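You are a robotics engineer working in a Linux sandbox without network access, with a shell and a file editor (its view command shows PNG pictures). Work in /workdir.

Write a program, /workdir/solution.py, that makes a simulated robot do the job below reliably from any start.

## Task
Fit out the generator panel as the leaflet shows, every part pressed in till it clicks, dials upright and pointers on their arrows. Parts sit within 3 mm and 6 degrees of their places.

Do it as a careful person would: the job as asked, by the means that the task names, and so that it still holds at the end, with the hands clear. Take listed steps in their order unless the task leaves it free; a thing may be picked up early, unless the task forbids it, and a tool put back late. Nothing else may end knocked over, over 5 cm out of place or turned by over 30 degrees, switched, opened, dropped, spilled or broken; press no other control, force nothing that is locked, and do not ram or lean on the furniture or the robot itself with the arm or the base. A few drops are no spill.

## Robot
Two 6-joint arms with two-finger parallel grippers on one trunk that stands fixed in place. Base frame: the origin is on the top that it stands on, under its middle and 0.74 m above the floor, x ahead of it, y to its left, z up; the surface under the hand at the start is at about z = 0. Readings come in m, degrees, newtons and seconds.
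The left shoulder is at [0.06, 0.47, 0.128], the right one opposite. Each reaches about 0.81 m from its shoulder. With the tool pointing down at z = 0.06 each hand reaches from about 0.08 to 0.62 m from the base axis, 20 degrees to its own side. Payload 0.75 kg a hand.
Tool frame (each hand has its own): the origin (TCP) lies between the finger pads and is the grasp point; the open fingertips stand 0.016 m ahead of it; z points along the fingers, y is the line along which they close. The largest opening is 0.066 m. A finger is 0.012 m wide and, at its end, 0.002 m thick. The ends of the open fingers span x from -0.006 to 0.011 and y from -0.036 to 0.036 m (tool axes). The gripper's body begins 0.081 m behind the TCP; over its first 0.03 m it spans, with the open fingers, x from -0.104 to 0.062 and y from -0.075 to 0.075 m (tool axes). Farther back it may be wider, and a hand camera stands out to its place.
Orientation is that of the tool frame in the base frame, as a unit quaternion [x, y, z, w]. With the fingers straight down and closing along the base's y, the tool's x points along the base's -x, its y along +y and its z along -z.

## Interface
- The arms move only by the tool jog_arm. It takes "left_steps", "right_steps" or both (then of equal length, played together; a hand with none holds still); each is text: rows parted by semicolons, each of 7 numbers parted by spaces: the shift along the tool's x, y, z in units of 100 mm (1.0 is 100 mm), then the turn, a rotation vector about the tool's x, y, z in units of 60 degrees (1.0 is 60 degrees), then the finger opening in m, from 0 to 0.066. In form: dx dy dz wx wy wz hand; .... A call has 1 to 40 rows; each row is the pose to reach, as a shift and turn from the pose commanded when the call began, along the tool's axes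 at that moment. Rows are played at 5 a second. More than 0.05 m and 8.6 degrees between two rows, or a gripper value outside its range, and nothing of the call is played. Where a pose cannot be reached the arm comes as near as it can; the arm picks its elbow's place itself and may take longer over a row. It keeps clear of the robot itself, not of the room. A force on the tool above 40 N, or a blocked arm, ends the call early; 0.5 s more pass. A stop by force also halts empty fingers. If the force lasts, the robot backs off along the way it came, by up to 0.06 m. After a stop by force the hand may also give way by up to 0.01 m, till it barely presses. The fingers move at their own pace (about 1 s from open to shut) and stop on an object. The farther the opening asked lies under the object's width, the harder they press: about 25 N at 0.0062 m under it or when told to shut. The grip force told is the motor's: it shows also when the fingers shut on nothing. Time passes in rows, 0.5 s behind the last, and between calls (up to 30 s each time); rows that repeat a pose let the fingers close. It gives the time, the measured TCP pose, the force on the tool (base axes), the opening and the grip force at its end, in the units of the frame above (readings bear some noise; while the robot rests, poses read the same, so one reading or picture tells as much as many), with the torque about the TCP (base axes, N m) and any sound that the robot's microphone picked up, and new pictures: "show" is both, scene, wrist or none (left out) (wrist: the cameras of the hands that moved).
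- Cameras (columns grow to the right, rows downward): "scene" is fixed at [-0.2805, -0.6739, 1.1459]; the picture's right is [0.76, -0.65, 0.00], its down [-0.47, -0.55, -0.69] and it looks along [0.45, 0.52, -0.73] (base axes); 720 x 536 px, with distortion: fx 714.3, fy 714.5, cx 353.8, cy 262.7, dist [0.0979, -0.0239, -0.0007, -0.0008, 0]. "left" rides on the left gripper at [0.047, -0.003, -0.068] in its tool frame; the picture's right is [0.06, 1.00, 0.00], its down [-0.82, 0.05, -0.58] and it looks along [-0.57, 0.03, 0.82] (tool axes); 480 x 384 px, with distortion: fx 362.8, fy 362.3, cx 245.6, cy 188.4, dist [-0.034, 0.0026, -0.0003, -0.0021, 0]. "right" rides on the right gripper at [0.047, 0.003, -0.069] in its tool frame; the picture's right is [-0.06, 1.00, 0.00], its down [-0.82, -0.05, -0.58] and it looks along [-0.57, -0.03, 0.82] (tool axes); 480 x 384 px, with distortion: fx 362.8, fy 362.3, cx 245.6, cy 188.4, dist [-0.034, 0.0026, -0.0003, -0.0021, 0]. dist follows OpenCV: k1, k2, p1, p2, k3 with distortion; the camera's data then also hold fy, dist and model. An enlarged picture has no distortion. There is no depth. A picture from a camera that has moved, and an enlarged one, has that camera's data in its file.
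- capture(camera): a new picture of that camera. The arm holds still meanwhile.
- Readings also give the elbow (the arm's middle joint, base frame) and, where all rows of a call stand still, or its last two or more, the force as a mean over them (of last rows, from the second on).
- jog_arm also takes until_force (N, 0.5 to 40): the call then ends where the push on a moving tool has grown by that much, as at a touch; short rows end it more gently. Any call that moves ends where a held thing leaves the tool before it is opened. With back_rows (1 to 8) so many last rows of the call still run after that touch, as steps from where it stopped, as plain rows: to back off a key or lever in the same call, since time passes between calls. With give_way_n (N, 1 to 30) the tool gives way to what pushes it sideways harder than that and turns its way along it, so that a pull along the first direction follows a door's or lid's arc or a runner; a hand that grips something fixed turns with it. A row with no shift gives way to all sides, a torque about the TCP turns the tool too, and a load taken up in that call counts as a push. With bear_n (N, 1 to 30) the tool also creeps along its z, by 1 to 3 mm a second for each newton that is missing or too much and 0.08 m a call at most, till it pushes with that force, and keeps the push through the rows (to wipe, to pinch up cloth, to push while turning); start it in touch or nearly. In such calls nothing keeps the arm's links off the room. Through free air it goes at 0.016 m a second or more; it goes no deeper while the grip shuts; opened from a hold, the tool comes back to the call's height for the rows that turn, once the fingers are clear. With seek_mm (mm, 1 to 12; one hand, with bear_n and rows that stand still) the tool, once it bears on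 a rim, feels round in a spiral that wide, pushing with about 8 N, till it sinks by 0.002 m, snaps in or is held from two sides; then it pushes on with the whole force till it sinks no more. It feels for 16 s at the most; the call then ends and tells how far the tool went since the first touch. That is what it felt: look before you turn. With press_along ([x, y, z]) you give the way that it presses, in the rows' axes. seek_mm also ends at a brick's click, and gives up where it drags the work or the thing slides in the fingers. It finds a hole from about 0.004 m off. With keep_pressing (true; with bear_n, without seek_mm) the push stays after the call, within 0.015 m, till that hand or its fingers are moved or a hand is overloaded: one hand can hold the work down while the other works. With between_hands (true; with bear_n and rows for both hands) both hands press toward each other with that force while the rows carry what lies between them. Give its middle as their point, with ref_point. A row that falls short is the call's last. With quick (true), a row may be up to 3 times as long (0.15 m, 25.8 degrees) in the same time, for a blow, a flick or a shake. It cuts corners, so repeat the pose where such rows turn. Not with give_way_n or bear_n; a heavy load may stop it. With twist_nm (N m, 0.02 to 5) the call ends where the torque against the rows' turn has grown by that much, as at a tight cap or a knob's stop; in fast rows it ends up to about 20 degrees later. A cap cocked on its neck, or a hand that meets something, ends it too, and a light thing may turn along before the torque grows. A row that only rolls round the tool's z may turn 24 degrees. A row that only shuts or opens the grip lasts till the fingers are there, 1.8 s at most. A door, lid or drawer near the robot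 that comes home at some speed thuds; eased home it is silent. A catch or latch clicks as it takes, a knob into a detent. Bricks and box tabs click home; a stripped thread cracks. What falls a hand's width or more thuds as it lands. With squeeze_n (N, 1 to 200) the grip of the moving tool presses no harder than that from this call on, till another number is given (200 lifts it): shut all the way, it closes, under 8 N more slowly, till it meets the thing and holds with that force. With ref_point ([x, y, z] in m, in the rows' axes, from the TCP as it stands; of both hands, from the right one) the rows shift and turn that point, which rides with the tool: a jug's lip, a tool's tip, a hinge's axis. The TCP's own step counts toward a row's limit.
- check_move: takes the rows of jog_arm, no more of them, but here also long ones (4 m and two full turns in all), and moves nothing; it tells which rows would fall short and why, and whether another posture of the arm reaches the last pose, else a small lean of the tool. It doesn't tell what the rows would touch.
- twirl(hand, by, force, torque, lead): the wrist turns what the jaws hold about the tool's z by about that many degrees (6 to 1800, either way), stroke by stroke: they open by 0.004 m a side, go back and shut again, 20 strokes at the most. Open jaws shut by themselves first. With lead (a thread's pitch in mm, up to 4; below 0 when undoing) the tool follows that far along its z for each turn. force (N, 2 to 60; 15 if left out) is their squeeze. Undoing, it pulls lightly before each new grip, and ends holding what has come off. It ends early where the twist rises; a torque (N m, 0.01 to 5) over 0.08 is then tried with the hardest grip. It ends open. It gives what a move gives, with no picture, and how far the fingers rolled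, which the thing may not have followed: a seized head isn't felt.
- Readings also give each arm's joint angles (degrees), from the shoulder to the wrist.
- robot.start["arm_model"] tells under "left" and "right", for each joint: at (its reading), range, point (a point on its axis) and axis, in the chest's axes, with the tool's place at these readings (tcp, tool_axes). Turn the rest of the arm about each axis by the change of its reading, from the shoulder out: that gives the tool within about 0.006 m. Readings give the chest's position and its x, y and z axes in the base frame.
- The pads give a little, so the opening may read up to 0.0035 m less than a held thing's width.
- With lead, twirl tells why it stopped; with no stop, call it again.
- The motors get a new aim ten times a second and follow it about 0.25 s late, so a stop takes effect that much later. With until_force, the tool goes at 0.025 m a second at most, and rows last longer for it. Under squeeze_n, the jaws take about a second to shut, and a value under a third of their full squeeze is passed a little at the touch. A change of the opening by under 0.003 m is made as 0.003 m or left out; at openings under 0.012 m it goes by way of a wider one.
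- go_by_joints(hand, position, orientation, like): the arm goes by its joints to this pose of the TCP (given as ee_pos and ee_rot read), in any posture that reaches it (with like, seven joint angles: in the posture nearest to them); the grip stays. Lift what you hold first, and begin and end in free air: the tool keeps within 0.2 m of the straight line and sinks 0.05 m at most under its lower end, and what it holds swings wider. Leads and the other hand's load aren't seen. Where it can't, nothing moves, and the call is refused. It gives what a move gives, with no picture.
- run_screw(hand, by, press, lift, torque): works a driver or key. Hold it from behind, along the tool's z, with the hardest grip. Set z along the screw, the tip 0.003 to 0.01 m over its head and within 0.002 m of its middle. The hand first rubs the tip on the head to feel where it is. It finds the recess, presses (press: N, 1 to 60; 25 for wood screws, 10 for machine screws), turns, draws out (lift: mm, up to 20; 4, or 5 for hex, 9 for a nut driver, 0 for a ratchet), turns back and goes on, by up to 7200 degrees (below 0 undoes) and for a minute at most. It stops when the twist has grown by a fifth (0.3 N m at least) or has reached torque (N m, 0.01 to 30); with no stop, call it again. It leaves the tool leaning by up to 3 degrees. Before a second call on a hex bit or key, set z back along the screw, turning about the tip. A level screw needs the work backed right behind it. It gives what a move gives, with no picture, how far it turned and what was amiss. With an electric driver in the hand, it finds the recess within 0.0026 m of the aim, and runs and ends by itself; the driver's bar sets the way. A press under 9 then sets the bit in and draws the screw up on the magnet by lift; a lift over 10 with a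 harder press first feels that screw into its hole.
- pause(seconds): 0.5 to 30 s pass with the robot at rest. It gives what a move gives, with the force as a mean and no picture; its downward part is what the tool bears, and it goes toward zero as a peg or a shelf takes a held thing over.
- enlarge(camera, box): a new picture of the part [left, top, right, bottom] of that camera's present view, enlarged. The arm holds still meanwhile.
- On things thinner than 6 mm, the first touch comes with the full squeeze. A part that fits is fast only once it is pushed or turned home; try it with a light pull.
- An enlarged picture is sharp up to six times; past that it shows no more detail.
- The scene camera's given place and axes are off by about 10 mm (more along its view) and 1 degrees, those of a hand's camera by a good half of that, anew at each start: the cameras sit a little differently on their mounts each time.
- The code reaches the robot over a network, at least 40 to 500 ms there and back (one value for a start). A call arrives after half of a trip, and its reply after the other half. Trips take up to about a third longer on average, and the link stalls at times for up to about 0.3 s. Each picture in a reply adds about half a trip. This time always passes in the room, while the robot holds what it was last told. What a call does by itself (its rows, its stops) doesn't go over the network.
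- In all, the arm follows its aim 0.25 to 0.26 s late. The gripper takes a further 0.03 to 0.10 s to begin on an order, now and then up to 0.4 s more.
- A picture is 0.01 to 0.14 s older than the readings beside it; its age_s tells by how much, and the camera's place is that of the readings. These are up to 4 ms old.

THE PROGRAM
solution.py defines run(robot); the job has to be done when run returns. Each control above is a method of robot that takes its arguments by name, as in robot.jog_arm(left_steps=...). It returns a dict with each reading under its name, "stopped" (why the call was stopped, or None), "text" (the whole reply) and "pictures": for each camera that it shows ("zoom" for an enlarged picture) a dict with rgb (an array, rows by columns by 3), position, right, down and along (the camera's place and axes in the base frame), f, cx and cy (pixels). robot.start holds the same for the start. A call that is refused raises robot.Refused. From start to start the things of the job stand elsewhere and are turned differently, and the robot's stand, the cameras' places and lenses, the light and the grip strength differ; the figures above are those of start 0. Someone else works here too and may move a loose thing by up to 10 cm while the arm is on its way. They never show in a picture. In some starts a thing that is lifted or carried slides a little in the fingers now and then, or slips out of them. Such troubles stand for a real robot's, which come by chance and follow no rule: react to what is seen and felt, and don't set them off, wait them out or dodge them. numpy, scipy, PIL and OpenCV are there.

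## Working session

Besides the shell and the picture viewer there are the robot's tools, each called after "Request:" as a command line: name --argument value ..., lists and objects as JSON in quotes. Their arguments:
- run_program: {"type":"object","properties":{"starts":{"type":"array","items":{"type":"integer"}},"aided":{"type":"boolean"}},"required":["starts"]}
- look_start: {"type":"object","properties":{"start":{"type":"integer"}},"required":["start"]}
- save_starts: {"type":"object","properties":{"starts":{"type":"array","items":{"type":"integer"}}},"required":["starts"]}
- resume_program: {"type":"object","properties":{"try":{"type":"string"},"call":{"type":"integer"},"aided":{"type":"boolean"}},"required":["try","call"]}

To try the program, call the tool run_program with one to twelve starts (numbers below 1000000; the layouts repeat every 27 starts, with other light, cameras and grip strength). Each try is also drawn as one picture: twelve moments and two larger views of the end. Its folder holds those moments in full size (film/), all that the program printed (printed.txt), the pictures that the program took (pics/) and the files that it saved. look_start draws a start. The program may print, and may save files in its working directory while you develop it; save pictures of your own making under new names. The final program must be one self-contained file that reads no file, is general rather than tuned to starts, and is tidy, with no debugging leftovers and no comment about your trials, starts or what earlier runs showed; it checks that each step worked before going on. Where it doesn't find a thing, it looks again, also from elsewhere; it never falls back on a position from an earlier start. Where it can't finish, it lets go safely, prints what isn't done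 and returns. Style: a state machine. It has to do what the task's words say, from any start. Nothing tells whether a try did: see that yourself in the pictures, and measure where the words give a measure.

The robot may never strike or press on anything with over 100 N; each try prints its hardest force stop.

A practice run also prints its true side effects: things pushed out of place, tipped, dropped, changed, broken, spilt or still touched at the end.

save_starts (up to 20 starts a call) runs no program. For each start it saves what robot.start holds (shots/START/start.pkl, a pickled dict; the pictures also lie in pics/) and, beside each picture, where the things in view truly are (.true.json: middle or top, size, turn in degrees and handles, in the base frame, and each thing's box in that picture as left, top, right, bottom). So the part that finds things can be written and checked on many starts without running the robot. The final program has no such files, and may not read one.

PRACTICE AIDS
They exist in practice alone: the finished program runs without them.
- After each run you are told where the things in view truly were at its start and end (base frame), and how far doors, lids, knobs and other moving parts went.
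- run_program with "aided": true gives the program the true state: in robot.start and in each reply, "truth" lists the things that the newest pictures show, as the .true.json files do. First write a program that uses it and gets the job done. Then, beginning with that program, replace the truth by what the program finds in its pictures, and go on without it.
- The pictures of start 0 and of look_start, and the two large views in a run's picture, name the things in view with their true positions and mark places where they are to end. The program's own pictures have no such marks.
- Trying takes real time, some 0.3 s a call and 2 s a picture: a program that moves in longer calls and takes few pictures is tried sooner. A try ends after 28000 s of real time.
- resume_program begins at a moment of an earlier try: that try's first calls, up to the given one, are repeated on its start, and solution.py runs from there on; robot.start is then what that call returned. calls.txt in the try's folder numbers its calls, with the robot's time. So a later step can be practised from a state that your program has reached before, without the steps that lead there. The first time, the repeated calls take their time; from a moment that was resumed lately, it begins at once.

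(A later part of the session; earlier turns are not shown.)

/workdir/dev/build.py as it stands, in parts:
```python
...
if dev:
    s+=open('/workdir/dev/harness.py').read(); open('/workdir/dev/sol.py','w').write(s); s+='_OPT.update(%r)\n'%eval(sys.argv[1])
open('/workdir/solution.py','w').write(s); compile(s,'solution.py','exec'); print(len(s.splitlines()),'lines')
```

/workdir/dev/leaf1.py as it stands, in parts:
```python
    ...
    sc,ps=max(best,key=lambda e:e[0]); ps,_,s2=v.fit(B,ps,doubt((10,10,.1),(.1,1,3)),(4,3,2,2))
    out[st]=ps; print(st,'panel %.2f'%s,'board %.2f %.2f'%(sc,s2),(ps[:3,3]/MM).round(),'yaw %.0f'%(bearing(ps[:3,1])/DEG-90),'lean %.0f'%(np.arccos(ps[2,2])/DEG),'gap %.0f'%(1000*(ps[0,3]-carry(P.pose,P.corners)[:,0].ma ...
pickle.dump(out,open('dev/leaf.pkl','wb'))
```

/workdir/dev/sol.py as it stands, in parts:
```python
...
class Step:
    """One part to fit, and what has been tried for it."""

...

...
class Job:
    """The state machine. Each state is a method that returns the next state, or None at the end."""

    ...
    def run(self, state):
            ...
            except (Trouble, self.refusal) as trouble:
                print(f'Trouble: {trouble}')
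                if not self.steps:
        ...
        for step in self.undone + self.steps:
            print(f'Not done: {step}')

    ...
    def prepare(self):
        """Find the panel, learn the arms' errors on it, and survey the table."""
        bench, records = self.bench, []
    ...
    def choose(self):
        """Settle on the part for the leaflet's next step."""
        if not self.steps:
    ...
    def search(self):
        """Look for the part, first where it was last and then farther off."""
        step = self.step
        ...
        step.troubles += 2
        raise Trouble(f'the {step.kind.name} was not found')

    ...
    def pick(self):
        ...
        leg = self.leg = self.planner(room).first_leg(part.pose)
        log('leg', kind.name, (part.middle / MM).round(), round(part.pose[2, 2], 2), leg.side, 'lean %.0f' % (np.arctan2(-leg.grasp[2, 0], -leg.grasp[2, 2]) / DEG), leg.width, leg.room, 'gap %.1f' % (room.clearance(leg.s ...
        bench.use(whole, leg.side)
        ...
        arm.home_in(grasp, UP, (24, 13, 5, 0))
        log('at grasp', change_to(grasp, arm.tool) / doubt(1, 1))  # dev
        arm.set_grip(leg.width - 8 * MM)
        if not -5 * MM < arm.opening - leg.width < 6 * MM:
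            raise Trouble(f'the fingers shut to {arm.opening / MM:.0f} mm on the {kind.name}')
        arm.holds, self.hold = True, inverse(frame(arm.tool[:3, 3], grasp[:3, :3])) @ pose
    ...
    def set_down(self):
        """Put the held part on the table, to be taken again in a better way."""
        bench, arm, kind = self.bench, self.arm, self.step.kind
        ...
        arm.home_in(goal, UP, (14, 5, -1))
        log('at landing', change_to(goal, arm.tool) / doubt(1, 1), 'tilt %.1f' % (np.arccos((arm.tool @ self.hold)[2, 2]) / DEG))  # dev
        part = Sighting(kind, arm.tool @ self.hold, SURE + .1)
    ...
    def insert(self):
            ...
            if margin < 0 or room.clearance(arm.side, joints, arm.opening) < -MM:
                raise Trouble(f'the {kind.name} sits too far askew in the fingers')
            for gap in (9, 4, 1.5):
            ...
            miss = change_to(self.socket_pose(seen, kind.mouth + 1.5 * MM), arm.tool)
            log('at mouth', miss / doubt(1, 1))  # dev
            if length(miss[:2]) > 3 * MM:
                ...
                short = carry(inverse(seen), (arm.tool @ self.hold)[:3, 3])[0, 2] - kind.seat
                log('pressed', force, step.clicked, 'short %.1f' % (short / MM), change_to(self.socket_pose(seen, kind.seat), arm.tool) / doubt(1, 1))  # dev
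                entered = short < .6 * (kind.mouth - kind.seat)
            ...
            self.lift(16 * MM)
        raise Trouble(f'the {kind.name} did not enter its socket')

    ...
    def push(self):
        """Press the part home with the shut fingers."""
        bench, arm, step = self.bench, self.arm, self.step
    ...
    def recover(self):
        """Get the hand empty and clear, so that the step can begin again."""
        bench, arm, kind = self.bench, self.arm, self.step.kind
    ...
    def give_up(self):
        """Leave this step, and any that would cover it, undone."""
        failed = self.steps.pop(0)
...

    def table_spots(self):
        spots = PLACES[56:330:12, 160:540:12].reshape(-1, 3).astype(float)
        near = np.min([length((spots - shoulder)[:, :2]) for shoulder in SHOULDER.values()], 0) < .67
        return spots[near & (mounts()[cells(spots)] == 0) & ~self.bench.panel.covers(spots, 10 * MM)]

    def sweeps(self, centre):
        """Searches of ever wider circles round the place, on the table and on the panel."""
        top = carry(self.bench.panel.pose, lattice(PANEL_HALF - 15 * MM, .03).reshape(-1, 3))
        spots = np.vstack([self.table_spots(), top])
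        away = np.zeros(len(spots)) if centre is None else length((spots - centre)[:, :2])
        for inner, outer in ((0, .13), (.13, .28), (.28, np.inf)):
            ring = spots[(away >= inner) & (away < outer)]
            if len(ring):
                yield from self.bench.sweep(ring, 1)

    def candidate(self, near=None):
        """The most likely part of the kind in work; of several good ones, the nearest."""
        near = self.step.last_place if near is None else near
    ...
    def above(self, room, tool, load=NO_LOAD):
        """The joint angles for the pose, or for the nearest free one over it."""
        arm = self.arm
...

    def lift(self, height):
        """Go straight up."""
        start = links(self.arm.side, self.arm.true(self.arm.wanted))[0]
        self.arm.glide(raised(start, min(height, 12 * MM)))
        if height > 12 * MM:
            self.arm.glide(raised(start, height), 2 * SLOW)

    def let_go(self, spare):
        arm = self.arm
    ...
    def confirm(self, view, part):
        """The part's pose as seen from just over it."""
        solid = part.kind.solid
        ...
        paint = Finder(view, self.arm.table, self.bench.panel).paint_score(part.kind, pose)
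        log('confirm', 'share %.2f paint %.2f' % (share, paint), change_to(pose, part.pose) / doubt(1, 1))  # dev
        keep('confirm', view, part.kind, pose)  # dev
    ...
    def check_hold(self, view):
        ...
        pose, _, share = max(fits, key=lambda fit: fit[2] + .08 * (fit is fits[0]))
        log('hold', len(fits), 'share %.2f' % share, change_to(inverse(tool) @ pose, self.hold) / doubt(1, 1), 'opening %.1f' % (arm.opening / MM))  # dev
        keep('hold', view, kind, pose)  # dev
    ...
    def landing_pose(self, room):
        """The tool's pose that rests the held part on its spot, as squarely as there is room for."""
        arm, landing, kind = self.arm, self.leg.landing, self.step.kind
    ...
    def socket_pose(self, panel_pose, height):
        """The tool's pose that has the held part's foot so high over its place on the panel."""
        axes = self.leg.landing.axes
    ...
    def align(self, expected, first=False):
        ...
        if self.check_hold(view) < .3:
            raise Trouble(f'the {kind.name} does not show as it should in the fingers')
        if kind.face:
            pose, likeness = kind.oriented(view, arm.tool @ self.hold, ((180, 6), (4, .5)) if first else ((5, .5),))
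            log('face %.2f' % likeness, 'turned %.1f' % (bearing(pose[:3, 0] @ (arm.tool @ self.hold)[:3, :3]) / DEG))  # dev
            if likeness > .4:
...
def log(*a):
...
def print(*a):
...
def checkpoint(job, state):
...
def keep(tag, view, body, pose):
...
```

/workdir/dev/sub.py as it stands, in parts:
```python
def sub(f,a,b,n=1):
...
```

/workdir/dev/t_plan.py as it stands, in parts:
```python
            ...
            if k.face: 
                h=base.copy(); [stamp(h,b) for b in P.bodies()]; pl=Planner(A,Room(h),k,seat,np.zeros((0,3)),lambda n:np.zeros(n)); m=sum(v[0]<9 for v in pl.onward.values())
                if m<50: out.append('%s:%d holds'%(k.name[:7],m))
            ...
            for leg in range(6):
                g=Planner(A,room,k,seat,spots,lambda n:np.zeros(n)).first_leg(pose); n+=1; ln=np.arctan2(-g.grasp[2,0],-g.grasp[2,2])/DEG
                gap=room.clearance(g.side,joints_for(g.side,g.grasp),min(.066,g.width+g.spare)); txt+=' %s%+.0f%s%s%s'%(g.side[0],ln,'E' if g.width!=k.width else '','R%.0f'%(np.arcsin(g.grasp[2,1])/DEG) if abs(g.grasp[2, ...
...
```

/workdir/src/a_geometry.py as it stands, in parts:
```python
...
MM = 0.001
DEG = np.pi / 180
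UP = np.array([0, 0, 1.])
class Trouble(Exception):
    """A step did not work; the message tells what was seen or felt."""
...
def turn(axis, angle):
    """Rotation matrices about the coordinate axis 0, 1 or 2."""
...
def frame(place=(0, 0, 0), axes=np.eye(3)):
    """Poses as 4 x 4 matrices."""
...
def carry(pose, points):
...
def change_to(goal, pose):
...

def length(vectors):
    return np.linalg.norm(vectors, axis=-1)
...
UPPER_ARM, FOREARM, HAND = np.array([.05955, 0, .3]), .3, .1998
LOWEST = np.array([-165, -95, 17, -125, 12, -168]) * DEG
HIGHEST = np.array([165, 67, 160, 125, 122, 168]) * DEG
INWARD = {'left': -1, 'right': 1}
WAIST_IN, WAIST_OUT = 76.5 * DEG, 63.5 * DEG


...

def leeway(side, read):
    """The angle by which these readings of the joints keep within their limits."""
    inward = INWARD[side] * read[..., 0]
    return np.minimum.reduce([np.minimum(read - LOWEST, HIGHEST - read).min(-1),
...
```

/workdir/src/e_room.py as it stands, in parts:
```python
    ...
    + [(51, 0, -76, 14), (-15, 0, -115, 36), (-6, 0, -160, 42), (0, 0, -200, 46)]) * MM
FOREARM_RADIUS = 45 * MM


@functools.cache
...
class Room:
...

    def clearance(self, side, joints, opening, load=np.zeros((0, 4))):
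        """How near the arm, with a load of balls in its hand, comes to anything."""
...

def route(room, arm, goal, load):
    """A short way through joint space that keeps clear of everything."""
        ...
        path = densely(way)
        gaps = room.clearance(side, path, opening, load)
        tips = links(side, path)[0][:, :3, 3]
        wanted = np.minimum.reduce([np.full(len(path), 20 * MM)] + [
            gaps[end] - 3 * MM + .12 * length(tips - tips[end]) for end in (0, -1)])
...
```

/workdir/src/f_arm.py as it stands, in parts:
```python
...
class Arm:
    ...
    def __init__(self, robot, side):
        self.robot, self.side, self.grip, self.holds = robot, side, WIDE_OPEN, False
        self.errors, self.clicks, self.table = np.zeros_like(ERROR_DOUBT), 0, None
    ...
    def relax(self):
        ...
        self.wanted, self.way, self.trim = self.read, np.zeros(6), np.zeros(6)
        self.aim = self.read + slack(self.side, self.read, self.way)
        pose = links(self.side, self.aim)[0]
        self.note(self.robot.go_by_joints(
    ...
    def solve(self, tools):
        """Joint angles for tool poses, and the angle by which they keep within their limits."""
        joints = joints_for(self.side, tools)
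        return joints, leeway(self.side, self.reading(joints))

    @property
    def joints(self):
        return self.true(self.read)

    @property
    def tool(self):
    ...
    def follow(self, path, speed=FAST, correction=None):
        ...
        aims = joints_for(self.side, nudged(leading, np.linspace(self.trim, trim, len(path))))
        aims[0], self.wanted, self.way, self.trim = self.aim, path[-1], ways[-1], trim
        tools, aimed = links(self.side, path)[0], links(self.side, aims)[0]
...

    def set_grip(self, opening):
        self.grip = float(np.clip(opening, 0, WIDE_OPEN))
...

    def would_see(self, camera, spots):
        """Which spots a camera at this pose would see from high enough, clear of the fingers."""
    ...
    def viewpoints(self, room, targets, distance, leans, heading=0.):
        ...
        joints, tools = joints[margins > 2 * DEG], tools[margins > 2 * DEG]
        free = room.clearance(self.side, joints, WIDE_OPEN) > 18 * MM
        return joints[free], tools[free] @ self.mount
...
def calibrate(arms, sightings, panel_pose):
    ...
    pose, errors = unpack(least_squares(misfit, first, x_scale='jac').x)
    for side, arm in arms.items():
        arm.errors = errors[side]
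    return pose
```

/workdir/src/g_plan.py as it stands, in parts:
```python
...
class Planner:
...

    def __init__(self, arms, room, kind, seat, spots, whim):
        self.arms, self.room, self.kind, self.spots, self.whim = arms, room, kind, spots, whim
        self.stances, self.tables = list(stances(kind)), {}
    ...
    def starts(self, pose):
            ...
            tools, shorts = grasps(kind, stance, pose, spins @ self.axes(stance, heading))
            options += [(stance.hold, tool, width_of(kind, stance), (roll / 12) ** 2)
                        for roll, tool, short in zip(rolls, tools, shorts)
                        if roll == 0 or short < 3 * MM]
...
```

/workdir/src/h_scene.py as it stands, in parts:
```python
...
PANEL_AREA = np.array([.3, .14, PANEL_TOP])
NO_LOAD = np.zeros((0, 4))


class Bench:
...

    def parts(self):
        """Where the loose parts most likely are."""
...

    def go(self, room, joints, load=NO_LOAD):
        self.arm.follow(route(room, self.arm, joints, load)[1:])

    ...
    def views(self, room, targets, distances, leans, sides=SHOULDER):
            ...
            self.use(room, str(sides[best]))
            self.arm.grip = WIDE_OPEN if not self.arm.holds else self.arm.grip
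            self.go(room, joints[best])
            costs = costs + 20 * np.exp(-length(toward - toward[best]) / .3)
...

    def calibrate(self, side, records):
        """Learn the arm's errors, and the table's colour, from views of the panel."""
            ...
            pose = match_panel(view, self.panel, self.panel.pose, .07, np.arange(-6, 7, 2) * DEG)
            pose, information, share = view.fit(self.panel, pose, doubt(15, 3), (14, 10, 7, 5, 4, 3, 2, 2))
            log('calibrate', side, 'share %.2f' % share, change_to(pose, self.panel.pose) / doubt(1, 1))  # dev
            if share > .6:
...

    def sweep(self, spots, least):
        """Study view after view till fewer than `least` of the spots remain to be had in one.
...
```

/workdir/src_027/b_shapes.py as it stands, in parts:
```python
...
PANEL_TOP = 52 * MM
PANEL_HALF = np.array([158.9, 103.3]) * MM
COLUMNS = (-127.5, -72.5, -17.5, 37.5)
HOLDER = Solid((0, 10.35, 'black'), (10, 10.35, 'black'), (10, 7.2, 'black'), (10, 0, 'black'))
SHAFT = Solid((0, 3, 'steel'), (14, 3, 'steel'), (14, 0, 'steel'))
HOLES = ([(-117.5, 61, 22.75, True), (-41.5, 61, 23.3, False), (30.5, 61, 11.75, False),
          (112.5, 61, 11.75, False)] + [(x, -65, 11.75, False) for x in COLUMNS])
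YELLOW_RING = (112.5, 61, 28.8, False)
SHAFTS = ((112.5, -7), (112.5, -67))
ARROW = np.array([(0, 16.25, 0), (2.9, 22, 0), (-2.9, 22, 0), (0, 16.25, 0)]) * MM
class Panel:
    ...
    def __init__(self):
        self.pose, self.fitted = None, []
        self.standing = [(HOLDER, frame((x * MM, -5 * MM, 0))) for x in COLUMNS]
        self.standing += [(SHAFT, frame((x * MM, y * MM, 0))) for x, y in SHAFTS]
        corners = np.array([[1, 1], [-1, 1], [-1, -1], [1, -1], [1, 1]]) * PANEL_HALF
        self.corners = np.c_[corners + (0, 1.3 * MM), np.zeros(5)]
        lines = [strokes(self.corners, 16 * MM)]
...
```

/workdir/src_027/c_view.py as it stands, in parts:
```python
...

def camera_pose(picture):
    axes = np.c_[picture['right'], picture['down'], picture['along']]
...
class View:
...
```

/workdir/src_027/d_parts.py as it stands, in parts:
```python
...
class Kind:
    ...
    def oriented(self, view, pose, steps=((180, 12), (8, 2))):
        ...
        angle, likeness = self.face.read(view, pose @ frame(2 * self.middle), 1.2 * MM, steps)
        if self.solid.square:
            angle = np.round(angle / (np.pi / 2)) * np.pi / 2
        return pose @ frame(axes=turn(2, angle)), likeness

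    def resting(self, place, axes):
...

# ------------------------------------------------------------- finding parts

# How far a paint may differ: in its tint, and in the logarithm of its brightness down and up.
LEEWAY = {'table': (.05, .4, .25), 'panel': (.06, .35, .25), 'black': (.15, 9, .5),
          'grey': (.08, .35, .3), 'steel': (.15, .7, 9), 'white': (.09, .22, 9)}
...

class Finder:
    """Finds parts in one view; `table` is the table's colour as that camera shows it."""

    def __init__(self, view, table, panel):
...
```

View /workdir/v/m.jpg

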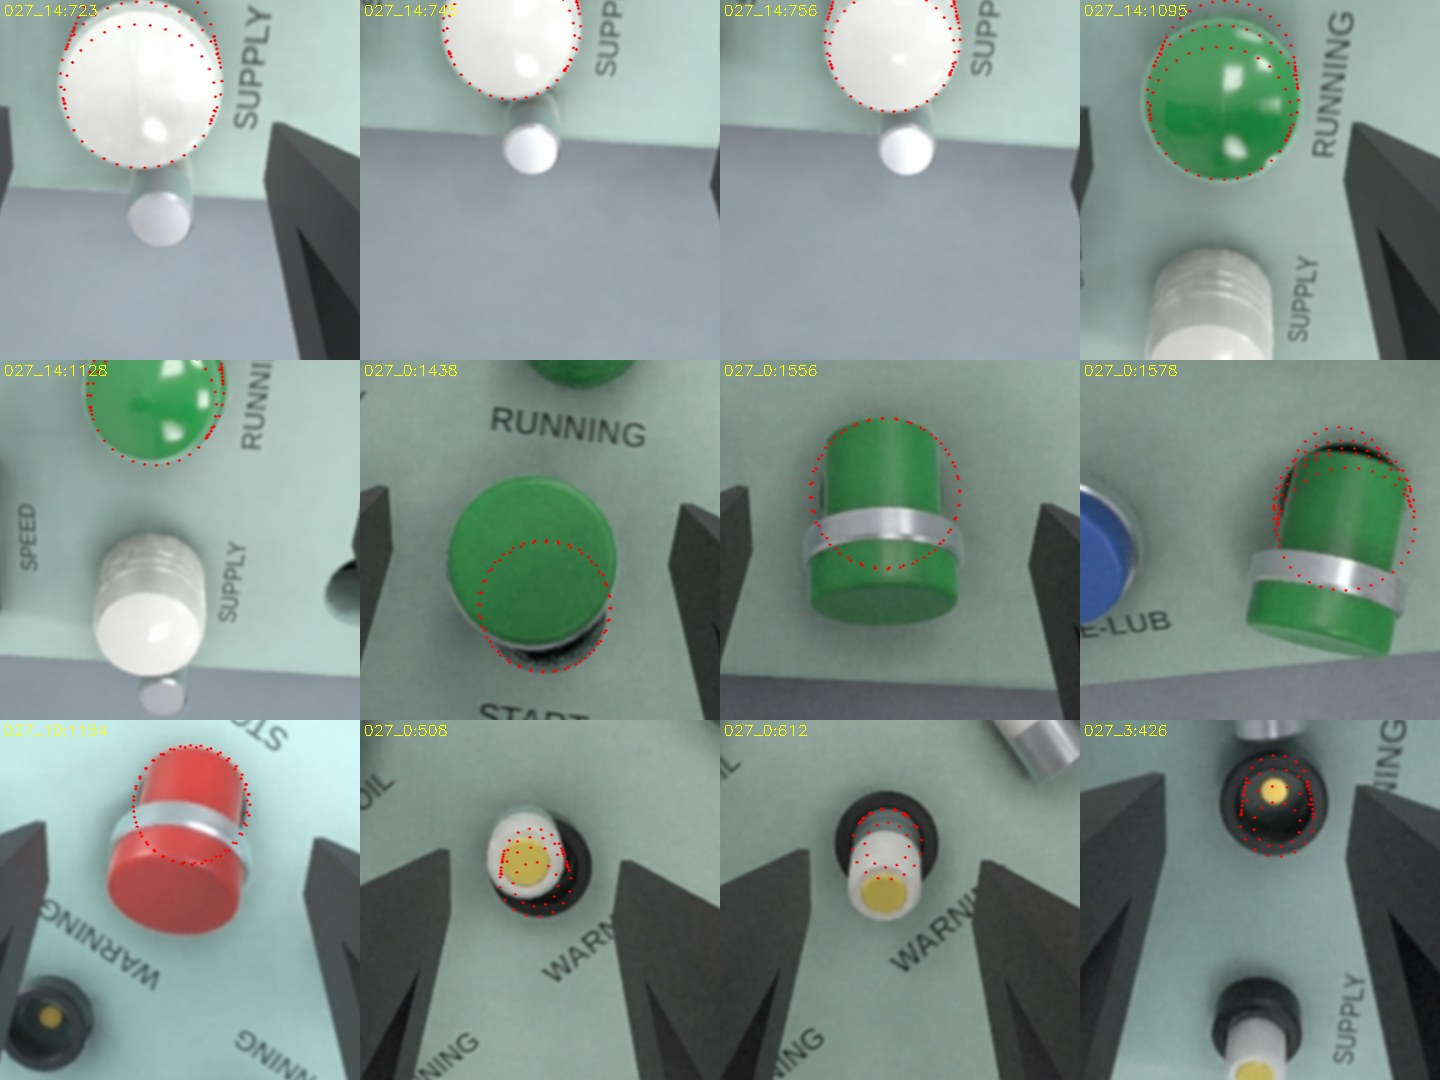

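```bash
cd /workdir; python3 - <<'E'
import sys; sys.path[:0]=['dev']
from sub import sub
# --- limits as one table
sub('a_geometry.py','''LOWEST = np.array([-165, -95, 17, -125, 12, -168]) * DEG
HIGHEST = np.array([165, 67, 160, 125, 122, 168]) * DEG
INWARD = {'left': -1, 'right': 1}
WAIST_IN, WAIST_OUT = 76.5 * DEG, 63.5 * DEG
''','''# The least and the greatest reading of each joint that keeps the arm off the robot's body.
LIMITS = {side: np.array([(least, -95, 15, -125, 12, -168), (most, 67, 160, 125, 122, 168)]) * DEG
          for side, least, most in (('left', -76.5, 63.5), ('right', -63.5, 76.5))}
''')
s=open('src/a_geometry.py').read(); open('src/a_geometry.py','w').write(s[:s.index('\n\ndef leeway')])
sub('f_arm.py','''        joints = joints_for(self.side, tools)
        return joints, leeway(self.side, self.reading(joints))
''','''        joints = joints_for(self.side, tools)
        read, (least, most) = self.reading(joints), LIMITS[self.side]
        return joints, np.minimum(read - least, most - read).min(-1)
''')
sub('f_arm.py','''        self.aim = self.read + slack(self.side, self.read, self.way)
''','''        self.aim = np.clip(self.read + slack(self.side, self.read, self.way), *LIMITS[self.side])
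''')
sub('f_arm.py','''        aims[0], self.wanted,''','''        aims = np.clip(aims, *LIMITS[self.side])
        aims[0], self.wanted,''')
# --- the arm knows its load
sub('f_arm.py','self.robot, self.side, self.grip, self.holds = robot, side, WIDE_OPEN, False','self.robot, self.side, self.grip, self.load = robot, side, WIDE_OPEN, NO_LOAD')
sub('f_arm.py','free = room.clearance(self.side, joints, WIDE_OPEN) > 18 * MM','free = room.clearance(self.side, joints, WIDE_OPEN, self.load) > 22 * MM')
sub('e_room.py','FOREARM_RADIUS = 45 * MM\n','FOREARM_RADIUS = 45 * MM\nNO_LOAD = np.zeros((0, 4))\n')
sub('e_room.py','load=np.zeros((0, 4))','load=NO_LOAD')
sub('e_room.py','def route(room, arm, goal, load):','def route(room, arm, goal):')
sub('e_room.py','room.clearance(side, path, opening, load)','room.clearance(side, path, opening, arm.load)')
sub('e_room.py','np.full(len(path), 20 * MM)','np.full(len(path), 25 * MM)')
sub('h_scene.py','NO_LOAD = np.zeros((0, 4))\n','')
sub('h_scene.py','''    def go(self, room, joints, load=NO_LOAD):
        self.arm.follow(route(room, self.arm, joints, load)[1:])''','''    def go(self, room, joints):
        self.arm.follow(route(room, self.arm, joints)[1:])''')
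sub('h_scene.py','''            self.arm.grip = WIDE_OPEN if not self.arm.holds else self.arm.grip
''','''            if not len(self.arm.load):
                self.arm.grip = WIDE_OPEN
''')
sub('h_scene.py','''    def parts(self):''','''    @property
    def clicks(self):
        return sum(arm.clicks for arm in self.arms.values())

    def parts(self):''')
sub('h_scene.py','''    def calibrate(self, side, records):''','''    def relocate_panel(self):
        """Look whether the panel has been moved, and if so where to."""
        panel, targets = self.panel, [self.panel.pose[:3, 3]]
        views = self.views(self.room(), targets, (.26, .32), (0, 15, 30), [self.arm.side])
        for view in itertools.islice(views, 4):
            self.arm.hide_load(view)
            pose = match_panel(view, panel, panel.pose, .13, np.arange(-45, 46, 3) * DEG)
            pose, _, share = view.fit(panel, pose, doubt((15, 15, 3), (1, 1, 3)), WIDE_SEARCH)
            log('relocate', 'share %.2f' % share, change_to(pose, panel.pose) / doubt(1, 1))  # dev
            if share > .6:
                pose = frame(view.meet(view.project(pose[:3, 3]), PANEL_TOP),
                             turn(2, bearing(pose[:3, 0])))
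                if length(carry(pose, panel.corners) - carry(panel.pose, panel.corners)).max() > 3 * MM:
                    panel.pose = pose
                return
        raise Trouble('the panel was not found again')

    def calibrate(self, side, records):''')
sub('h_scene.py','doubt(15, 3), (14, 10, 7, 5, 4, 3, 2, 2))','doubt(15, 3), WIDE_SEARCH)')
sub('c_view.py','def camera_pose(picture):','''# How many pixels far an edge is looked for, round by round, when a body is fitted to a picture.
WIDE_SEARCH = (14, 10, 7, 5, 4, 3, 2, 2)


def camera_pose(picture):''')
sub('f_arm.py','''    def would_see(self''','''    def hide_load(self, view):
        """Leave out of the view what the held part may hide."""
        for ball in self.load:
            view.cover(carry(self.tool, ball[:3] + ball[3] * OUTLOOKS))

    def would_see(self''')
sub('f_arm.py','''    def set_grip(self, opening):''','''    def lift(self, height):
        """Go straight up."""
        start = links(self.side, self.true(self.wanted))[0]
        self.glide(raised(start, min(height, 12 * MM)))
        if height > 12 * MM:
            self.glide(raised(start, height), 2 * SLOW)

    def set_grip(self, opening):''')
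# --- true panel coordinates
sub('b_shapes.py','COLUMNS = (-127.5, -72.5, -17.5, 37.5)','COLUMNS, LAMP_ROW = (-128, -73, -18, 37), -6')
sub('b_shapes.py','''HOLES = ([(-117.5, 61, 22.75, True), (-41.5, 61, 23.3, False), (30.5, 61, 11.75, False),
          (112.5, 61, 11.75, False)] + [(x, -65, 11.75, False) for x in COLUMNS])
YELLOW_RING = (112.5, 61, 28.8, False)
SHAFTS = ((112.5, -7), (112.5, -67))''','''# Each hole's x, y and half width in mm, and whether it is square.
HOLES = ([(-118, 60, 22.75, True), (-42, 60, 23.3, False), (30, 60, 11.75, False),
          (112, 60, 11.75, False)] + [(x, -66, 11.75, False) for x in COLUMNS])
YELLOW_RING = (112, 60, 28.8, False)
SHAFTS = ((112, -8), (112, -68))''')
sub('b_shapes.py','frame((x * MM, -5 * MM, 0))','frame((x * MM, LAMP_ROW * MM, 0))')
sub('b_shapes.py','np.c_[corners + (0, 1.3 * MM), np.zeros(5)]','np.c_[corners, np.zeros(5)]')
sub('b_shapes.py','[158.9, 103.3]','[158.8, 103.4]')
s=open('src/d_parts.py').read(); a=s.index('KIT = ('); b=s.index('\n\n\n# ------------------------------------------------------------- finding')
open('src/d_parts.py','w').write(s[:a]+'''KIT = [*zip((METER, GAUGE, BUZZER, MUSHROOM), (hole[:2] for hole in HOLES)),
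       *((BULB, (x, LAMP_ROW)) for x in COLUMNS),
       *zip(map(lens, ('white', 'green', 'orange', 'red')), ((x, LAMP_ROW) for x in COLUMNS)),
       *zip(map(button, ('blue', 'green', 'red', 'yellow')), (hole[:2] for hole in HOLES[4:])),
       *zip((knob('black', 'white'), knob('grey', 'red')), SHAFTS)]'''+s[b:])
# --- planner: camera should face the panel; rolls only where they help
sub('g_plan.py','''    def __init__(self, arms, room, kind, seat, spots, whim):
''','''    def __init__(self, arms, room, kind, panel, seat, spots, whim):
''')
sub('g_plan.py','''        for side, arm in arms.items():
            costs = awkwardness(room, arm, raised(tools, 6 * MM), kind.width + TIGHT_ROOM)
            for stance, tool, cost in zip(last, tools, costs + whim(len(last))):
                self.offer(side, stance, cost + (stance.lean / 12) ** 2,
                           Landing(None, UP, tool[:3, :3]))
''','''        looks_away = np.mean([~panel.covers(seat[:3, 3] - far * tools[:, :3, 0])
                              for far in (.04, .06, .08, .1)], 0)
        extras = 2 * looks_away + [(stance.lean / 12) ** 2 for stance in last] + whim(len(last))
        for side, arm in arms.items():
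            costs = awkwardness(room, arm, raised(tools, 6 * MM), kind.width + TIGHT_ROOM)
            for stance, tool, cost in zip(last, tools, costs + extras):
                self.offer(side, stance, cost, Landing(None, UP, tool[:3, :3]))
''')
sub('g_plan.py','(roll / 12) ** 2)\n','abs(roll) / 6)\n')
E
sed -i 's/Planner(A,Room(h),k,seat/Planner(A,Room(h),k,P,seat/; s/Planner(A,room,k,seat/Planner(A,room,k,P,seat/' dev/t_plan.py
cat > src/i_job.py <<'E'
from h_scene import *  # build: drop


# ------------------------------------------------------------------- the job

MOST_TROUBLES, MOST_STATES = 14, 150
HOVER, DIP = 36 * MM, 7 * MM
SEEK_FORCE, PRESS_FORCE, PUSH_FORCES = 8, 20, (22, 30, 30)


class Step:
    """One part to fit, and what has been tried for it."""

    def __init__(self, kind, place):
        self.kind, self.seat = kind, frame((*np.multiply(place, MM), kind.seat))
        self.troubles, self.states, self.pushes = 0, 0, 0
        self.clicks = None  # how many clicks had been heard when the part first neared its socket
        self.last_place, self.search = None, None

    def __str__(self):
        x, y = self.seat[:2, 3] / MM
        return f'the {self.kind.name} at ({x:.0f}, {y:.0f}) mm on the panel'


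class Held:
    """A part in the fingers, and how it sits there."""

    def __init__(self, arm, kind, pose):
        """Measure the part, just gripped at about this pose and not yet lifted."""
        self.arm, self.kind, self.spin = arm, kind, 0.
        view, tool = arm.look(), arm.tool
        shift = view.best_shift(kind.solid, pose[None], (4, 10))[2]
        start = view.shifted(pose, carry(tool, PINCH)[0], shift)
        seen, _, share = view.fit(kind.solid, start, doubt((1.5, 1, 1), (.5, .5, 1)), (3, 3, 2, 2),
                                  tool[:3, :3], prior=pose)
        log('grip', 'share %.2f' % share, change_to(inverse(tool) @ seen, inverse(tool) @ pose) / doubt(1, 1), 'opening %.1f' % (arm.opening / MM))  # dev
        pose = seen if share > .35 else pose
        keep('grip', view, kind, pose)  # dev
        self.imprint = Imprint(view, kind.solid, pose)
        self.settle(inverse(tool) @ pose)

    def settle(self, imprinted):
        self.imprinted = imprinted
        radius = np.hypot(self.kind.solid.radius, self.kind.middle[2])
        self.arm.load = np.c_[carry(imprinted, self.kind.middle), radius]

    @property
    def hold(self):
        """The part's pose in the tool frame."""
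        return self.imprinted @ frame(axes=turn(2, self.spin))

    @property
    def pose(self):
        return self.arm.tool @ self.hold

    def is_gripped(self):
        return self.arm.opening > self.arm.grip + 2.5 * MM

    def follow(self, view):
        """Take in any slide. Tells whether it is still known how the part sits."""
        if not self.is_gripped():
            raise Trouble(f'the {self.kind.name} is no longer in the fingers')
        if len(self.imprint.marks[0]) < 24:
            return True
        imprinted, share = self.imprint.follow(view, self.arm.tool, self.imprinted, PINCH)
        log('hold', len(self.imprint.marks[0]), 'share %.2f' % share, change_to(imprinted, self.imprinted) / doubt(1, 1), 'opening %.1f' % (self.arm.opening / MM))  # dev
        keep('hold', view, self.kind, self.arm.tool @ imprinted)  # dev
        if share > .5:
            self.settle(imprinted)
        return share > .5

    def read_face(self, view):
        """Take in which way the dial or the pointer points."""
        top = self.pose @ frame(2 * self.kind.middle)
        angle, likeness = self.kind.face.read(view, top, 1.5 * MM, ((180, 6), (4, .5)))
        log('face %.2f' % likeness, 'turned %.1f' % (angle / DEG))  # dev
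        if likeness > .45:
            self.spin += self.kind.squared(angle)
        return likeness > .45


class Job:
    """The state machine. Each state is a method that returns the next state, or None at the end."""

    def __init__(self, robot):
        self.bench, self.refusal = Bench(robot), robot.Refused
        self.steps, self.undone, self.prepared = [Step(*entry) for entry in KIT], [], False
        self.part = None  # the sighting of the part in work, while it is at rest
        self.leg = None  # how it is grasped and where it goes
        self.held = None  # how it sits in the fingers
        self.seen = None  # the panel's pose as the hand over the socket last saw it

    @property
    def step(self):
        return self.steps[0]

    @property
    def arm(self):
        return self.bench.arm

    def run(self, state):
        while state:
            checkpoint(self, state)  # dev
            try:
                state = state()
            except (Trouble, self.refusal) as trouble:
                print(f'Trouble: {trouble}')
                if not self.steps:
                    break
                self.step.troubles += 1
                state = self.recover
            if state and self.steps:
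                self.step.states += 1
                if self.step.troubles > MOST_TROUBLES or self.step.states > MOST_STATES:
                    state = self.give_up
        for step in self.undone + self.steps:
            print(f'Not done: {step}')

    # States

    def prepare(self):
        """Find the panel, learn the arms' errors on it, and survey the table."""
        bench, records = self.bench, []
        bench.find_panel()
        for side in SHOULDER:
            bench.calibrate(side, records)
        for _ in bench.sweep(bench.table_spots(), 2.5):
            pass
        bench.on_table = [part.middle[:2] for part in bench.parts() if part.score > SURE]
        self.prepared = True
        return self.choose

    def choose(self):
        """Settle on the part for the leaflet's next step."""
        if not self.steps:
            return self.finish
        self.part = self.candidate(self.step.last_place)
        return self.examine if self.part else self.search

    def search(self):
        """Look for the part, first where it was last and then farther off."""
        step = self.step
        if step.search is None:
            step.search = self.bench.sweeps(step.last_place)
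        for _ in step.search:
            if self.candidate(step.last_place):
                return self.choose
        step.search = None
        step.troubles += 3
        raise Trouble(f'the {step.kind.name} was not found')

    def examine(self):
        """Look at the part from close by, till two views agree on what it is and how it lies."""
        bench, step, earlier = self.bench, self.step, self.part
        views = bench.views(bench.room(), [earlier.middle], (.16, .2), (-5, 10, 25, 40))
        for view in itertools.islice(views, 4):
            bench.forget(earlier)
            found = bench.study(view)[0]
            part = self.candidate(earlier.middle)
            if part not in found:
                continue
            if part.agrees_with(earlier) and part.score + min(earlier.score, SURE) > 1.8 * SURE:
                self.part, step.last_place, step.search = part, part.middle, None
                seated = length(part.middle - self.socket_middle()) < 3 * MM
                return self.verify if seated and step.clicks is not None else self.pick
            if length(part.middle - earlier.middle) > 40 * MM:
                break
            earlier = part
        bench.forget(earlier)
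        if self.part.score > SURE:
            step.last_place = self.part.middle
        return self.choose

    def pick(self):
        """Grasp the part in the way that leads to its socket soonest, and lift it."""
        bench, part, kind = self.bench, self.part, self.step.kind
        room, whole = bench.room(without=part), bench.room()
        leg = self.leg = self.planner(room).first_leg(part.pose)
        log('leg', kind.name, (part.middle / MM).round(), round(part.pose[2, 2], 2), leg.side, 'lean %.0f' % (np.arctan2(leg.grasp[2, 0], -leg.grasp[2, 2]) / DEG), 'roll %.0f' % (np.arcsin(leg.grasp[2, 1]) / DEG), 'w %.0f+%.0f' % (leg.width / MM, leg.spare / MM), 'gap %.1f' % (room.clearance(leg.side, joints_for(leg.side, leg.grasp), min(.066, leg.width + leg.spare)) / MM), leg.landing.spot, leg.landing.axis)  # dev
        bench.use(whole, leg.side)
        arm, closing = self.arm, leg.grasp[:3, 1]
        arm.grip = min(leg.width + leg.spare, WIDE_OPEN)
        back, camera_is_low = unit(UP - closing[2] * closing), leg.grasp[2, 0] < -.3
        hover = frame(HOVER * (unit(back - leg.grasp[:3, 2]) if camera_is_low else back)) @ leg.grasp
        bench.go(whole, self.above(room, hover))
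        pose = self.confirm(arm.look(), part, camera_is_low)
        grasp = pose @ inverse(part.pose) @ leg.grasp
        arm.home_in(grasp, back, (24, 13, 5, 0))
        miss = change_to(grasp, arm.tool)[:3]
        log('at grasp', change_to(grasp, arm.tool) / doubt(1, 1))  # dev
        if length(miss) > 1.3 * MM:
            arm.glide(grasp, correction=.8)
            log('at grasp', change_to(grasp, arm.tool) / doubt(1, 1))  # dev
        arm.set_grip(leg.width - 8 * MM)
        if not -5 * MM < arm.opening - leg.width < 5 * MM:
            raise Trouble(f'the fingers shut to {arm.opening / MM:.0f} mm on the {kind.name}')
        bench.forget(part)
        aside = (arm.tool[:3, 3] - carry(pose, kind.middle)[0]) @ closing
        self.held = Held(arm, kind, frame(aside * closing) @ pose)
        arm.lift(HOVER + 10 * MM)
        self.held.follow(arm.look())
        return self.insert if leg.landing.spot is None else self.set_down

    def set_down(self):
        """Put the held part on the table, to be taken again in a better way."""
        bench, arm, held = self.bench, self.arm, self.held
        room = bench.room()
        bench.go(room, self.above(room, raised(self.landing_pose(room), HOVER)))
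        held.follow(arm.look())
        arm.home_in(self.landing_pose(room), UP, (20, 12))
        known = held.follow(arm.look())
        goal = self.landing_pose(room)
        for gap in (5, -1):
            arm.glide(raised(goal, gap * MM), correction=.8)
        log('at landing', change_to(goal, arm.tool) / doubt(1, 1), 'tilt %.1f' % (np.arccos(held.pose[2, 2]) / DEG))  # dev
        settles = held.pose[:3, 2] @ self.leg.landing.axis > np.cos(6 * DEG)
        axes = aligned(held.pose[:3, :3], 2, self.leg.landing.axis)
        place = carry(held.pose, held.kind.middle)[0] * (1, 1, 0)
        self.part = Sighting(held.kind, held.kind.resting(place, axes), SURE + .1)
        bench.sightings.append(self.part)
        self.step.last_place = self.part.middle
        self.let_go(FINGER_ROOM)
        return self.pick if known and settles and not self.step.troubles else self.examine

    def insert(self):
        """Line the held part up with its socket by sight, and let it in gently."""
        bench, arm, step, kind = self.bench, self.arm, self.step, self.step.kind
        for looked_round in (False, True):
            room, self.seen = bench.room(), bench.panel.pose
            bench.go(room, self.above(room, self.socket_pose(kind.mouth + HOVER)))
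            if self.align() or looked_round:
                break
            bench.relocate_panel()
        step.clicks, step.pushes = step.clicks or bench.clicks, 0
        for attempt in range(4):
            arm.home_in(self.socket_pose(kind.mouth), UP, (20, 14))
            self.align()
            joints, margin = arm.solve(raised(self.socket_pose(kind.seat), 6 * MM))
            if margin < 0 or room.clearance(arm.side, joints, arm.opening) < -2 * MM:
                raise Trouble(f'the {kind.name} sits too far askew in the fingers')
            if self.enter(3 + attempt):
                return self.press
            arm.lift(14 * MM)
        raise Trouble(f'the {kind.name} did not enter its socket')

    def press(self):
        """Turn the part, which is in its socket, the right way, and press it home."""
        arm, held, kind = self.arm, self.held, self.step.kind
        if kind.face and not kind.solid.square and not self.has_clicked():
            askew = bearing(held.pose[:3, 0] @ self.seen[:3, :3])
            log('askew %.1f' % (askew / DEG))  # dev
            if abs(askew) > DEG:
                arm.glide(held.pose @ frame(axes=turn(2, -askew)) @ inverse(held.hold))
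        if not self.has_clicked():
            arm.press(PRESS_FORCE, 14)
        log('pressed', self.has_clicked(), 'short %.1f' % ((self.foot()[2] - kind.seat) / MM))  # dev
        self.step.last_place = self.socket_middle()
        self.let_go(TIGHT_ROOM + MM)
        return self.verify

    def verify(self):
        """See how the part stands in its socket, and go on only when it has clicked in."""
        bench, step, kind = self.bench, self.step, self.step.kind
        view = self.arm.look()
        pose, paint, share = self.measure_seat(view)
        offset = change_to(inverse(self.seen) @ pose, step.seat)
        log('verify', self.has_clicked(), 'paint %.2f share %.2f' % (paint, share), offset / doubt(1, 1))  # dev
        there = paint > .11
        straight = there and share > .65
        worn_out = step.pushes == len(PUSH_FORCES)
        if self.has_clicked() or straight and worn_out:
            if not self.has_clicked():
                print(f'No click was heard, but under the hardest push {step} looks home.')
            bench.panel.fit(kind.solid, step.seat)
            bench.loose.remove(kind)
            bench.forget(Sighting(kind, pose, 0))
            self.steps.pop(0)
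            return self.choose
        if straight and kind.face and abs(offset[5]) > 4 * DEG:
            self.part = Sighting(kind, pose, SURE)
            return self.pick
        toppled = not straight and any(
            part.kind is kind and part.score > SURE and part.middle[2] > PANEL_TOP
            for part in bench.study(view)[0])
        if there and not toppled and not worn_out:
            return self.push
        raise Trouble(f'the {kind.name} is not home in its socket')

    def push(self):
        """Press the part home with the shut fingers."""
        bench, arm, step = self.bench, self.arm, self.step
        room, top = bench.room(), carry(self.seen @ step.seat, 2 * step.kind.middle)[0]
        headings = bearing(-arm.tool[:3, 0]) + HEADINGS[:, None]
        axes = tool_axes(headings, np.arange(-30, 31, 5) * DEG).reshape(-1, 3, 3)
        tools = frame(top - axes @ (PINCH + TIP * UP), axes)
        costs = (awkwardness(room, arm, raised(tools, 8 * MM), 0) + 30 * (1 + axes[:, 2, 2])
                 + arm.effort(arm.solve(tools)[0]))
        goal = tools[costs.argmin()]
        bench.go(room, self.above(room, raised(goal, HOVER)))
        arm.set_grip(0)
        arm.home_in(goal, UP, (20, 12, 6))
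        arm.press(PUSH_FORCES[step.pushes], 14)
        step.pushes += 1
        log('pushed', self.has_clicked(), change_to(goal, arm.tool) / doubt(1, 1))  # dev
        arm.lift(HOVER)
        arm.set_grip(min(step.kind.width + FINGER_ROOM, WIDE_OPEN))
        return self.verify

    def recover(self):
        """Get the hand empty and clear, so that the step can begin again."""
        bench, arm, step = self.bench, self.arm, self.step
        if not self.prepared:
            return self.prepare
        if self.held and self.has_clicked():
            self.let_go(TIGHT_ROOM + MM)
            return self.verify
        if self.held and self.held.is_gripped():
            arm.lift(24 * MM)
            landing = self.planner(bench.room()).refuge(arm.side, arm.tool, self.held.hold)
            self.leg = self.leg._replace(landing=landing)
            return self.set_down
        dropped, self.held, arm.load = self.held, None, NO_LOAD
        arm.set_grip(max(arm.grip, arm.opening + 6 * MM))
        if dropped:
            step.last_place, step.search = arm.tool[:3, 3] * (1, 1, 0), None
            arm.grip = min(step.kind.width + FINGER_ROOM, WIDE_OPEN)
        arm.lift(np.clip(.13 - arm.tool[2, 3], 0, HOVER))
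        if dropped and length((step.last_place - self.socket_middle())[:2]) < 25 * MM:
            step.clicks = step.clicks or bench.clicks
            return self.verify
        return self.choose

    def give_up(self):
        """Leave this step, and any that would cover it, undone."""
        failed = self.steps.pop(0)
        covering = [step for step in self.steps
                    if length(step.seat[:2, 3] - failed.seat[:2, 3]) < MM]
        self.undone += [failed] + covering
        self.steps = [step for step in self.steps if step not in covering]
        if self.held:
            self.arm.press(3, 40)
            self.let_go(TIGHT_ROOM)
        return self.choose if self.prepared else None

    def finish(self):
        self.arm.grip = WIDE_OPEN
        self.bench.park(self.bench.room())
        if not self.undone:
            print('All parts are in.')

    # Helpers

    def has_clicked(self):
        return self.step.clicks is not None and self.bench.clicks > self.step.clicks

    def socket_middle(self):
        """Where the middle of the part in work is when it is home."""
        return carry(self.bench.panel.pose @ self.step.seat, self.step.kind.middle)[0]

    def foot(self):
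        """Where the held part's foot is, in the panel's frame."""
        return (inverse(self.seen) @ self.held.pose)[:3, 3]

    def candidate(self, near):
        """The most likely part of the kind in work; of several good ones, the nearest."""
        parts = [part for part in self.bench.parts() if part.kind is self.step.kind]
        return max(parts, default=None, key=lambda part: part.score + (
            0 if near is None else np.exp(-length((part.middle - near)[:2]) / .06)))

    def planner(self, room):
        """A planner whose choices vary the more, the more has gone wrong in this step."""
        bench, step = self.bench, self.step
        return Planner(bench.arms, room, step.kind, bench.panel, bench.panel.pose @ step.seat,
                       bench.free_spots(room, step.kind),
                       lambda count: bench.dice.random(count) * (.1 + step.troubles))

    def above(self, room, tool):
        """The joint angles for the pose, or for the nearest free one over it."""
        arm, rises = self.arm, np.array([0, 10, 20, 35, -10]) * MM
        joints, margins = arm.solve(frame(rises[:, None] * UP) @ tool)
        good = (margins > 0) & (room.clearance(arm.side, joints, arm.grip, arm.load) > 3 * MM)
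        return joints[good.argmax()]

    def let_go(self, spare):
        self.arm.set_grip(self.leg.width + spare)
        self.held, self.arm.load = None, NO_LOAD
        self.arm.lift(HOVER + 10 * MM)

    def confirm(self, view, part, camera_is_low):
        """The part's pose as seen from just over it."""
        kind, pivot = part.kind, carry(part.pose, part.kind.pinch)[0]
        turns = kind.solid.square or rest_of(part.pose) == LYING
        angles = np.arange(-9, 10, 3) * DEG if turns else [0]
        swung = frame(pivot, turn(2, angles)) @ frame(-pivot) @ part.pose
        _, pose, shift = view.best_shift(kind.solid, swung, 11)
        pose, _, share = view.fit(kind.solid, view.shifted(pose, pivot, shift),
                                  doubt((2, 2, .6), (.1, .1, 4 if turns else .1)), (4, 3, 2, 2),
                                  prior=part.pose)
        paint = Finder(view, self.arm.table, self.bench.panel).paint_score(kind, pose)
        log('confirm', 'share %.2f paint %.2f' % (share, paint), change_to(pose, part.pose) / doubt(1, 1))  # dev
        keep('confirm', view, kind, pose)  # dev
        if share < .4 or paint < (.08 if camera_is_low else .18):
            raise Trouble(f'the {kind.name} does not show where it was')
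        return pose

    def landing_pose(self, room):
        """The tool's pose that rests the held part on its spot, as squarely as there is room for."""
        arm, landing, hold = self.arm, self.leg.landing, self.held.hold
        askew = swing(landing.axes @ hold[:3, 2], landing.axis)
        for share in (1, .8, .6, .3, 0):
            axes = Rotation.from_rotvec(share * askew).as_matrix() @ landing.axes
            tool = frame(landing.spot - axes @ PINCH, axes)
            tips = carry(tool, FINGER_BALLS[:5, :3])[:, 2].min() - 2 * MM
            lowest = carry(tool @ hold, self.held.kind.solid.rims[0])[:, 2].min()
            tool = raised(tool, -min(lowest, tips))
            joints, margin = arm.solve(tool)
            if margin > 0 and room.clearance(arm.side, joints, self.leg.width + FINGER_ROOM) > 0:
                break
        return tool

    def socket_pose(self, height):
        """The tool's pose that has the held part's foot so high over its place on the panel."""
        hold = self.held.hold
        axes = aligned(self.seen[:3, :3].T @ self.leg.landing.axes @ hold[:3, :3], 2, UP)
        place = np.r_[self.step.seat[:2, 3], height]
        return self.seen @ frame(place, np.eye(3) if self.step.kind.face else axes) @ inverse(hold)

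    def align(self, strict=True):
        """Measure the held part and the panel in one picture. Tells whether the panel showed."""
        view, held, kind = self.arm.look(), self.held, self.step.kind
        known = held.follow(view) and (kind.face is None or held.read_face(view))
        if strict and not known:
            raise Trouble(f'the {kind.name} does not show as it should in the fingers')
        view.cover(carry(held.pose, kind.solid.rims[0]), 3)
        pose, _, share = view.fit(self.bench.panel, self.seen, doubt(2, .5), WIDE_SEARCH)
        log('panel', 'share %.2f' % share, change_to(pose, self.seen) / doubt(1, 1))  # dev
        keep('panel', view, self.bench.panel, pose)  # dev
        if share > .5:
            self.seen = pose
        return share > .5

    def enter(self, seek_mm):
        """Lower the part into its socket, feeling for it if need be. Tells whether it went in."""
        arm, kind = self.arm, self.step.kind
        for gap in (8, 4, 1.5):
            arm.glide(self.socket_pose(kind.mouth + gap * MM), correction=.8)
        miss = change_to(self.socket_pose(kind.mouth + 1.5 * MM), arm.tool)
        log('at mouth', miss / doubt(1, 1))  # dev
        if length(miss[:2]) > 3 * MM:
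            return False
        arm.glide(self.socket_pose(kind.mouth - DIP), SLOW / 3, correction=.5)
        log('dipped %.1f' % ((kind.mouth - self.foot()[2]) / MM), change_to(self.socket_pose(kind.mouth - DIP), arm.tool) / doubt(1, 1))  # dev
        if self.foot()[2] > kind.mouth - DIP + 2 * MM:
            arm.relax()
            arm.press(SEEK_FORCE, 14, seek_mm=seek_mm)
            log('sought %.1f' % ((kind.mouth - self.foot()[2]) / MM))  # dev
        self.align(strict=False)
        off = self.foot() - self.step.seat[:3, 3]
        log('entered %.1f' % ((kind.mouth - self.foot()[2]) / MM), off / MM)  # dev
        return self.has_clicked() or (self.foot()[2] < kind.mouth - .6 * DIP
                                      and length(off[:2]) < 4 * MM)

    def measure_seat(self, view):
        """The pose of the part in its socket, and how well its paints and its edges show there."""
        panel, step, kind = self.bench.panel, self.step, self.step.kind
        finder, clear = Finder(view, self.arm.table, panel), view.clear.copy()
        view.cover(carry(panel.pose @ step.seat, kind.solid.rims[0]), 8)
        pose, _, share = view.fit(panel, panel.pose, doubt(2, .5), WIDE_SEARCH)
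        self.seen, view.clear = pose if share > .5 else panel.pose, clear
        pose, _, share = view.fit(kind.solid, self.seen @ step.seat, doubt((1, 1, 1.5), 1))
        if kind.face:
            pose = kind.oriented(view, pose, ((180, 6), (4, .5)))[0]
        keep('seat', view, kind, pose)  # dev
        return pose, finder.paint_score(kind, pose), share


def run(robot):
    job = Job(robot)
    job.run(job.prepare)
E
python3 - <<'E'
import sys; sys.path[:0]=['/workdir/dev']
from sub import sub
sub('a_geometry.py','''def length(vectors):''','''def aligned(axes, number, direction):
    """The axes turned the least way that puts the one with this number along the direction."""
    return Rotation.from_rotvec(swing(axes[:, number], direction)).as_matrix() @ axes


def length(vectors):''')
sub('d_parts.py','''        if self.solid.square:
            angle = np.round(angle / (np.pi / 2)) * np.pi / 2
        return pose @ frame(axes=turn(2, angle)), likeness
''','''        return pose @ frame(axes=turn(2, self.squared(angle))), likeness

    def squared(self, angle):
        """The nearest turn about its axis that leaves the part's shape as it is."""
        return np.round(angle / (np.pi / 2)) * np.pi / 2 if self.solid.square else angle
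''')
sub('d_parts.py','''

class Finder:''','''
    def agrees_with(self, other):
        return (self.kind is other.kind and length(self.middle - other.middle) < 8 * MM
                and self.pose[:3, 2] @ other.pose[:3, 2] > np.cos(30 * DEG))


class Finder:''')
sub('h_scene.py','''    def sweep(self, spots, least):''','''    def table_spots(self):
        """Places all over the table, as far as the arms reach."""
        spots = PLACES[56:330:12, 160:540:12].reshape(-1, 3).astype(float)
        near = np.min([length((spots - at)[:, :2]) for at in SHOULDER.values()], 0) < .67
        return spots[near & (mounts()[cells(spots)] == 0) & ~self.panel.covers(spots, 10 * MM)]

    def sweeps(self, centre):
        """Sweeps of ever wider circles round the place, on the table and on the panel."""
        top = carry(self.panel.pose, lattice(PANEL_HALF - 15 * MM, .03).reshape(-1, 3))
        spots = np.vstack([self.table_spots(), top])
        away = np.zeros(len(spots)) if centre is None else length((spots - centre)[:, :2])
        for inner, outer in ((0, .13), (.13, .28), (.28, np.inf)):
            ring = spots[(away >= inner) & (away < outer)]
            if len(ring):
                yield from self.sweep(ring, 1)

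    def sweep(self, spots, least):''')
sub('i_job.py','step.clicks, step.pushes = step.clicks or bench.clicks, 0','step.clicks, step.pushes = bench.clicks if step.clicks is None else step.clicks, 0')
sub('i_job.py','''            step.clicks = step.clicks or bench.clicks
''','')
E
python3 dev/build.py "dict()" && python3 -c "import sys; sys.path[:0]=['dev']; import sol" && python3 dev/t_plan.py 4 14 | cut -c1-300
```

```text
2214 lines
4 172 orange : r-25 | blue bu: l+38(3) l+0 | green b: l-33R-8 l+0
14 197 orange : l+20 | green b: l+43R-15 l+0
Counter({1: 12, 2: 9, 3: 9, 'R': 2, 'E': 1}) 0.31722382495277807
```

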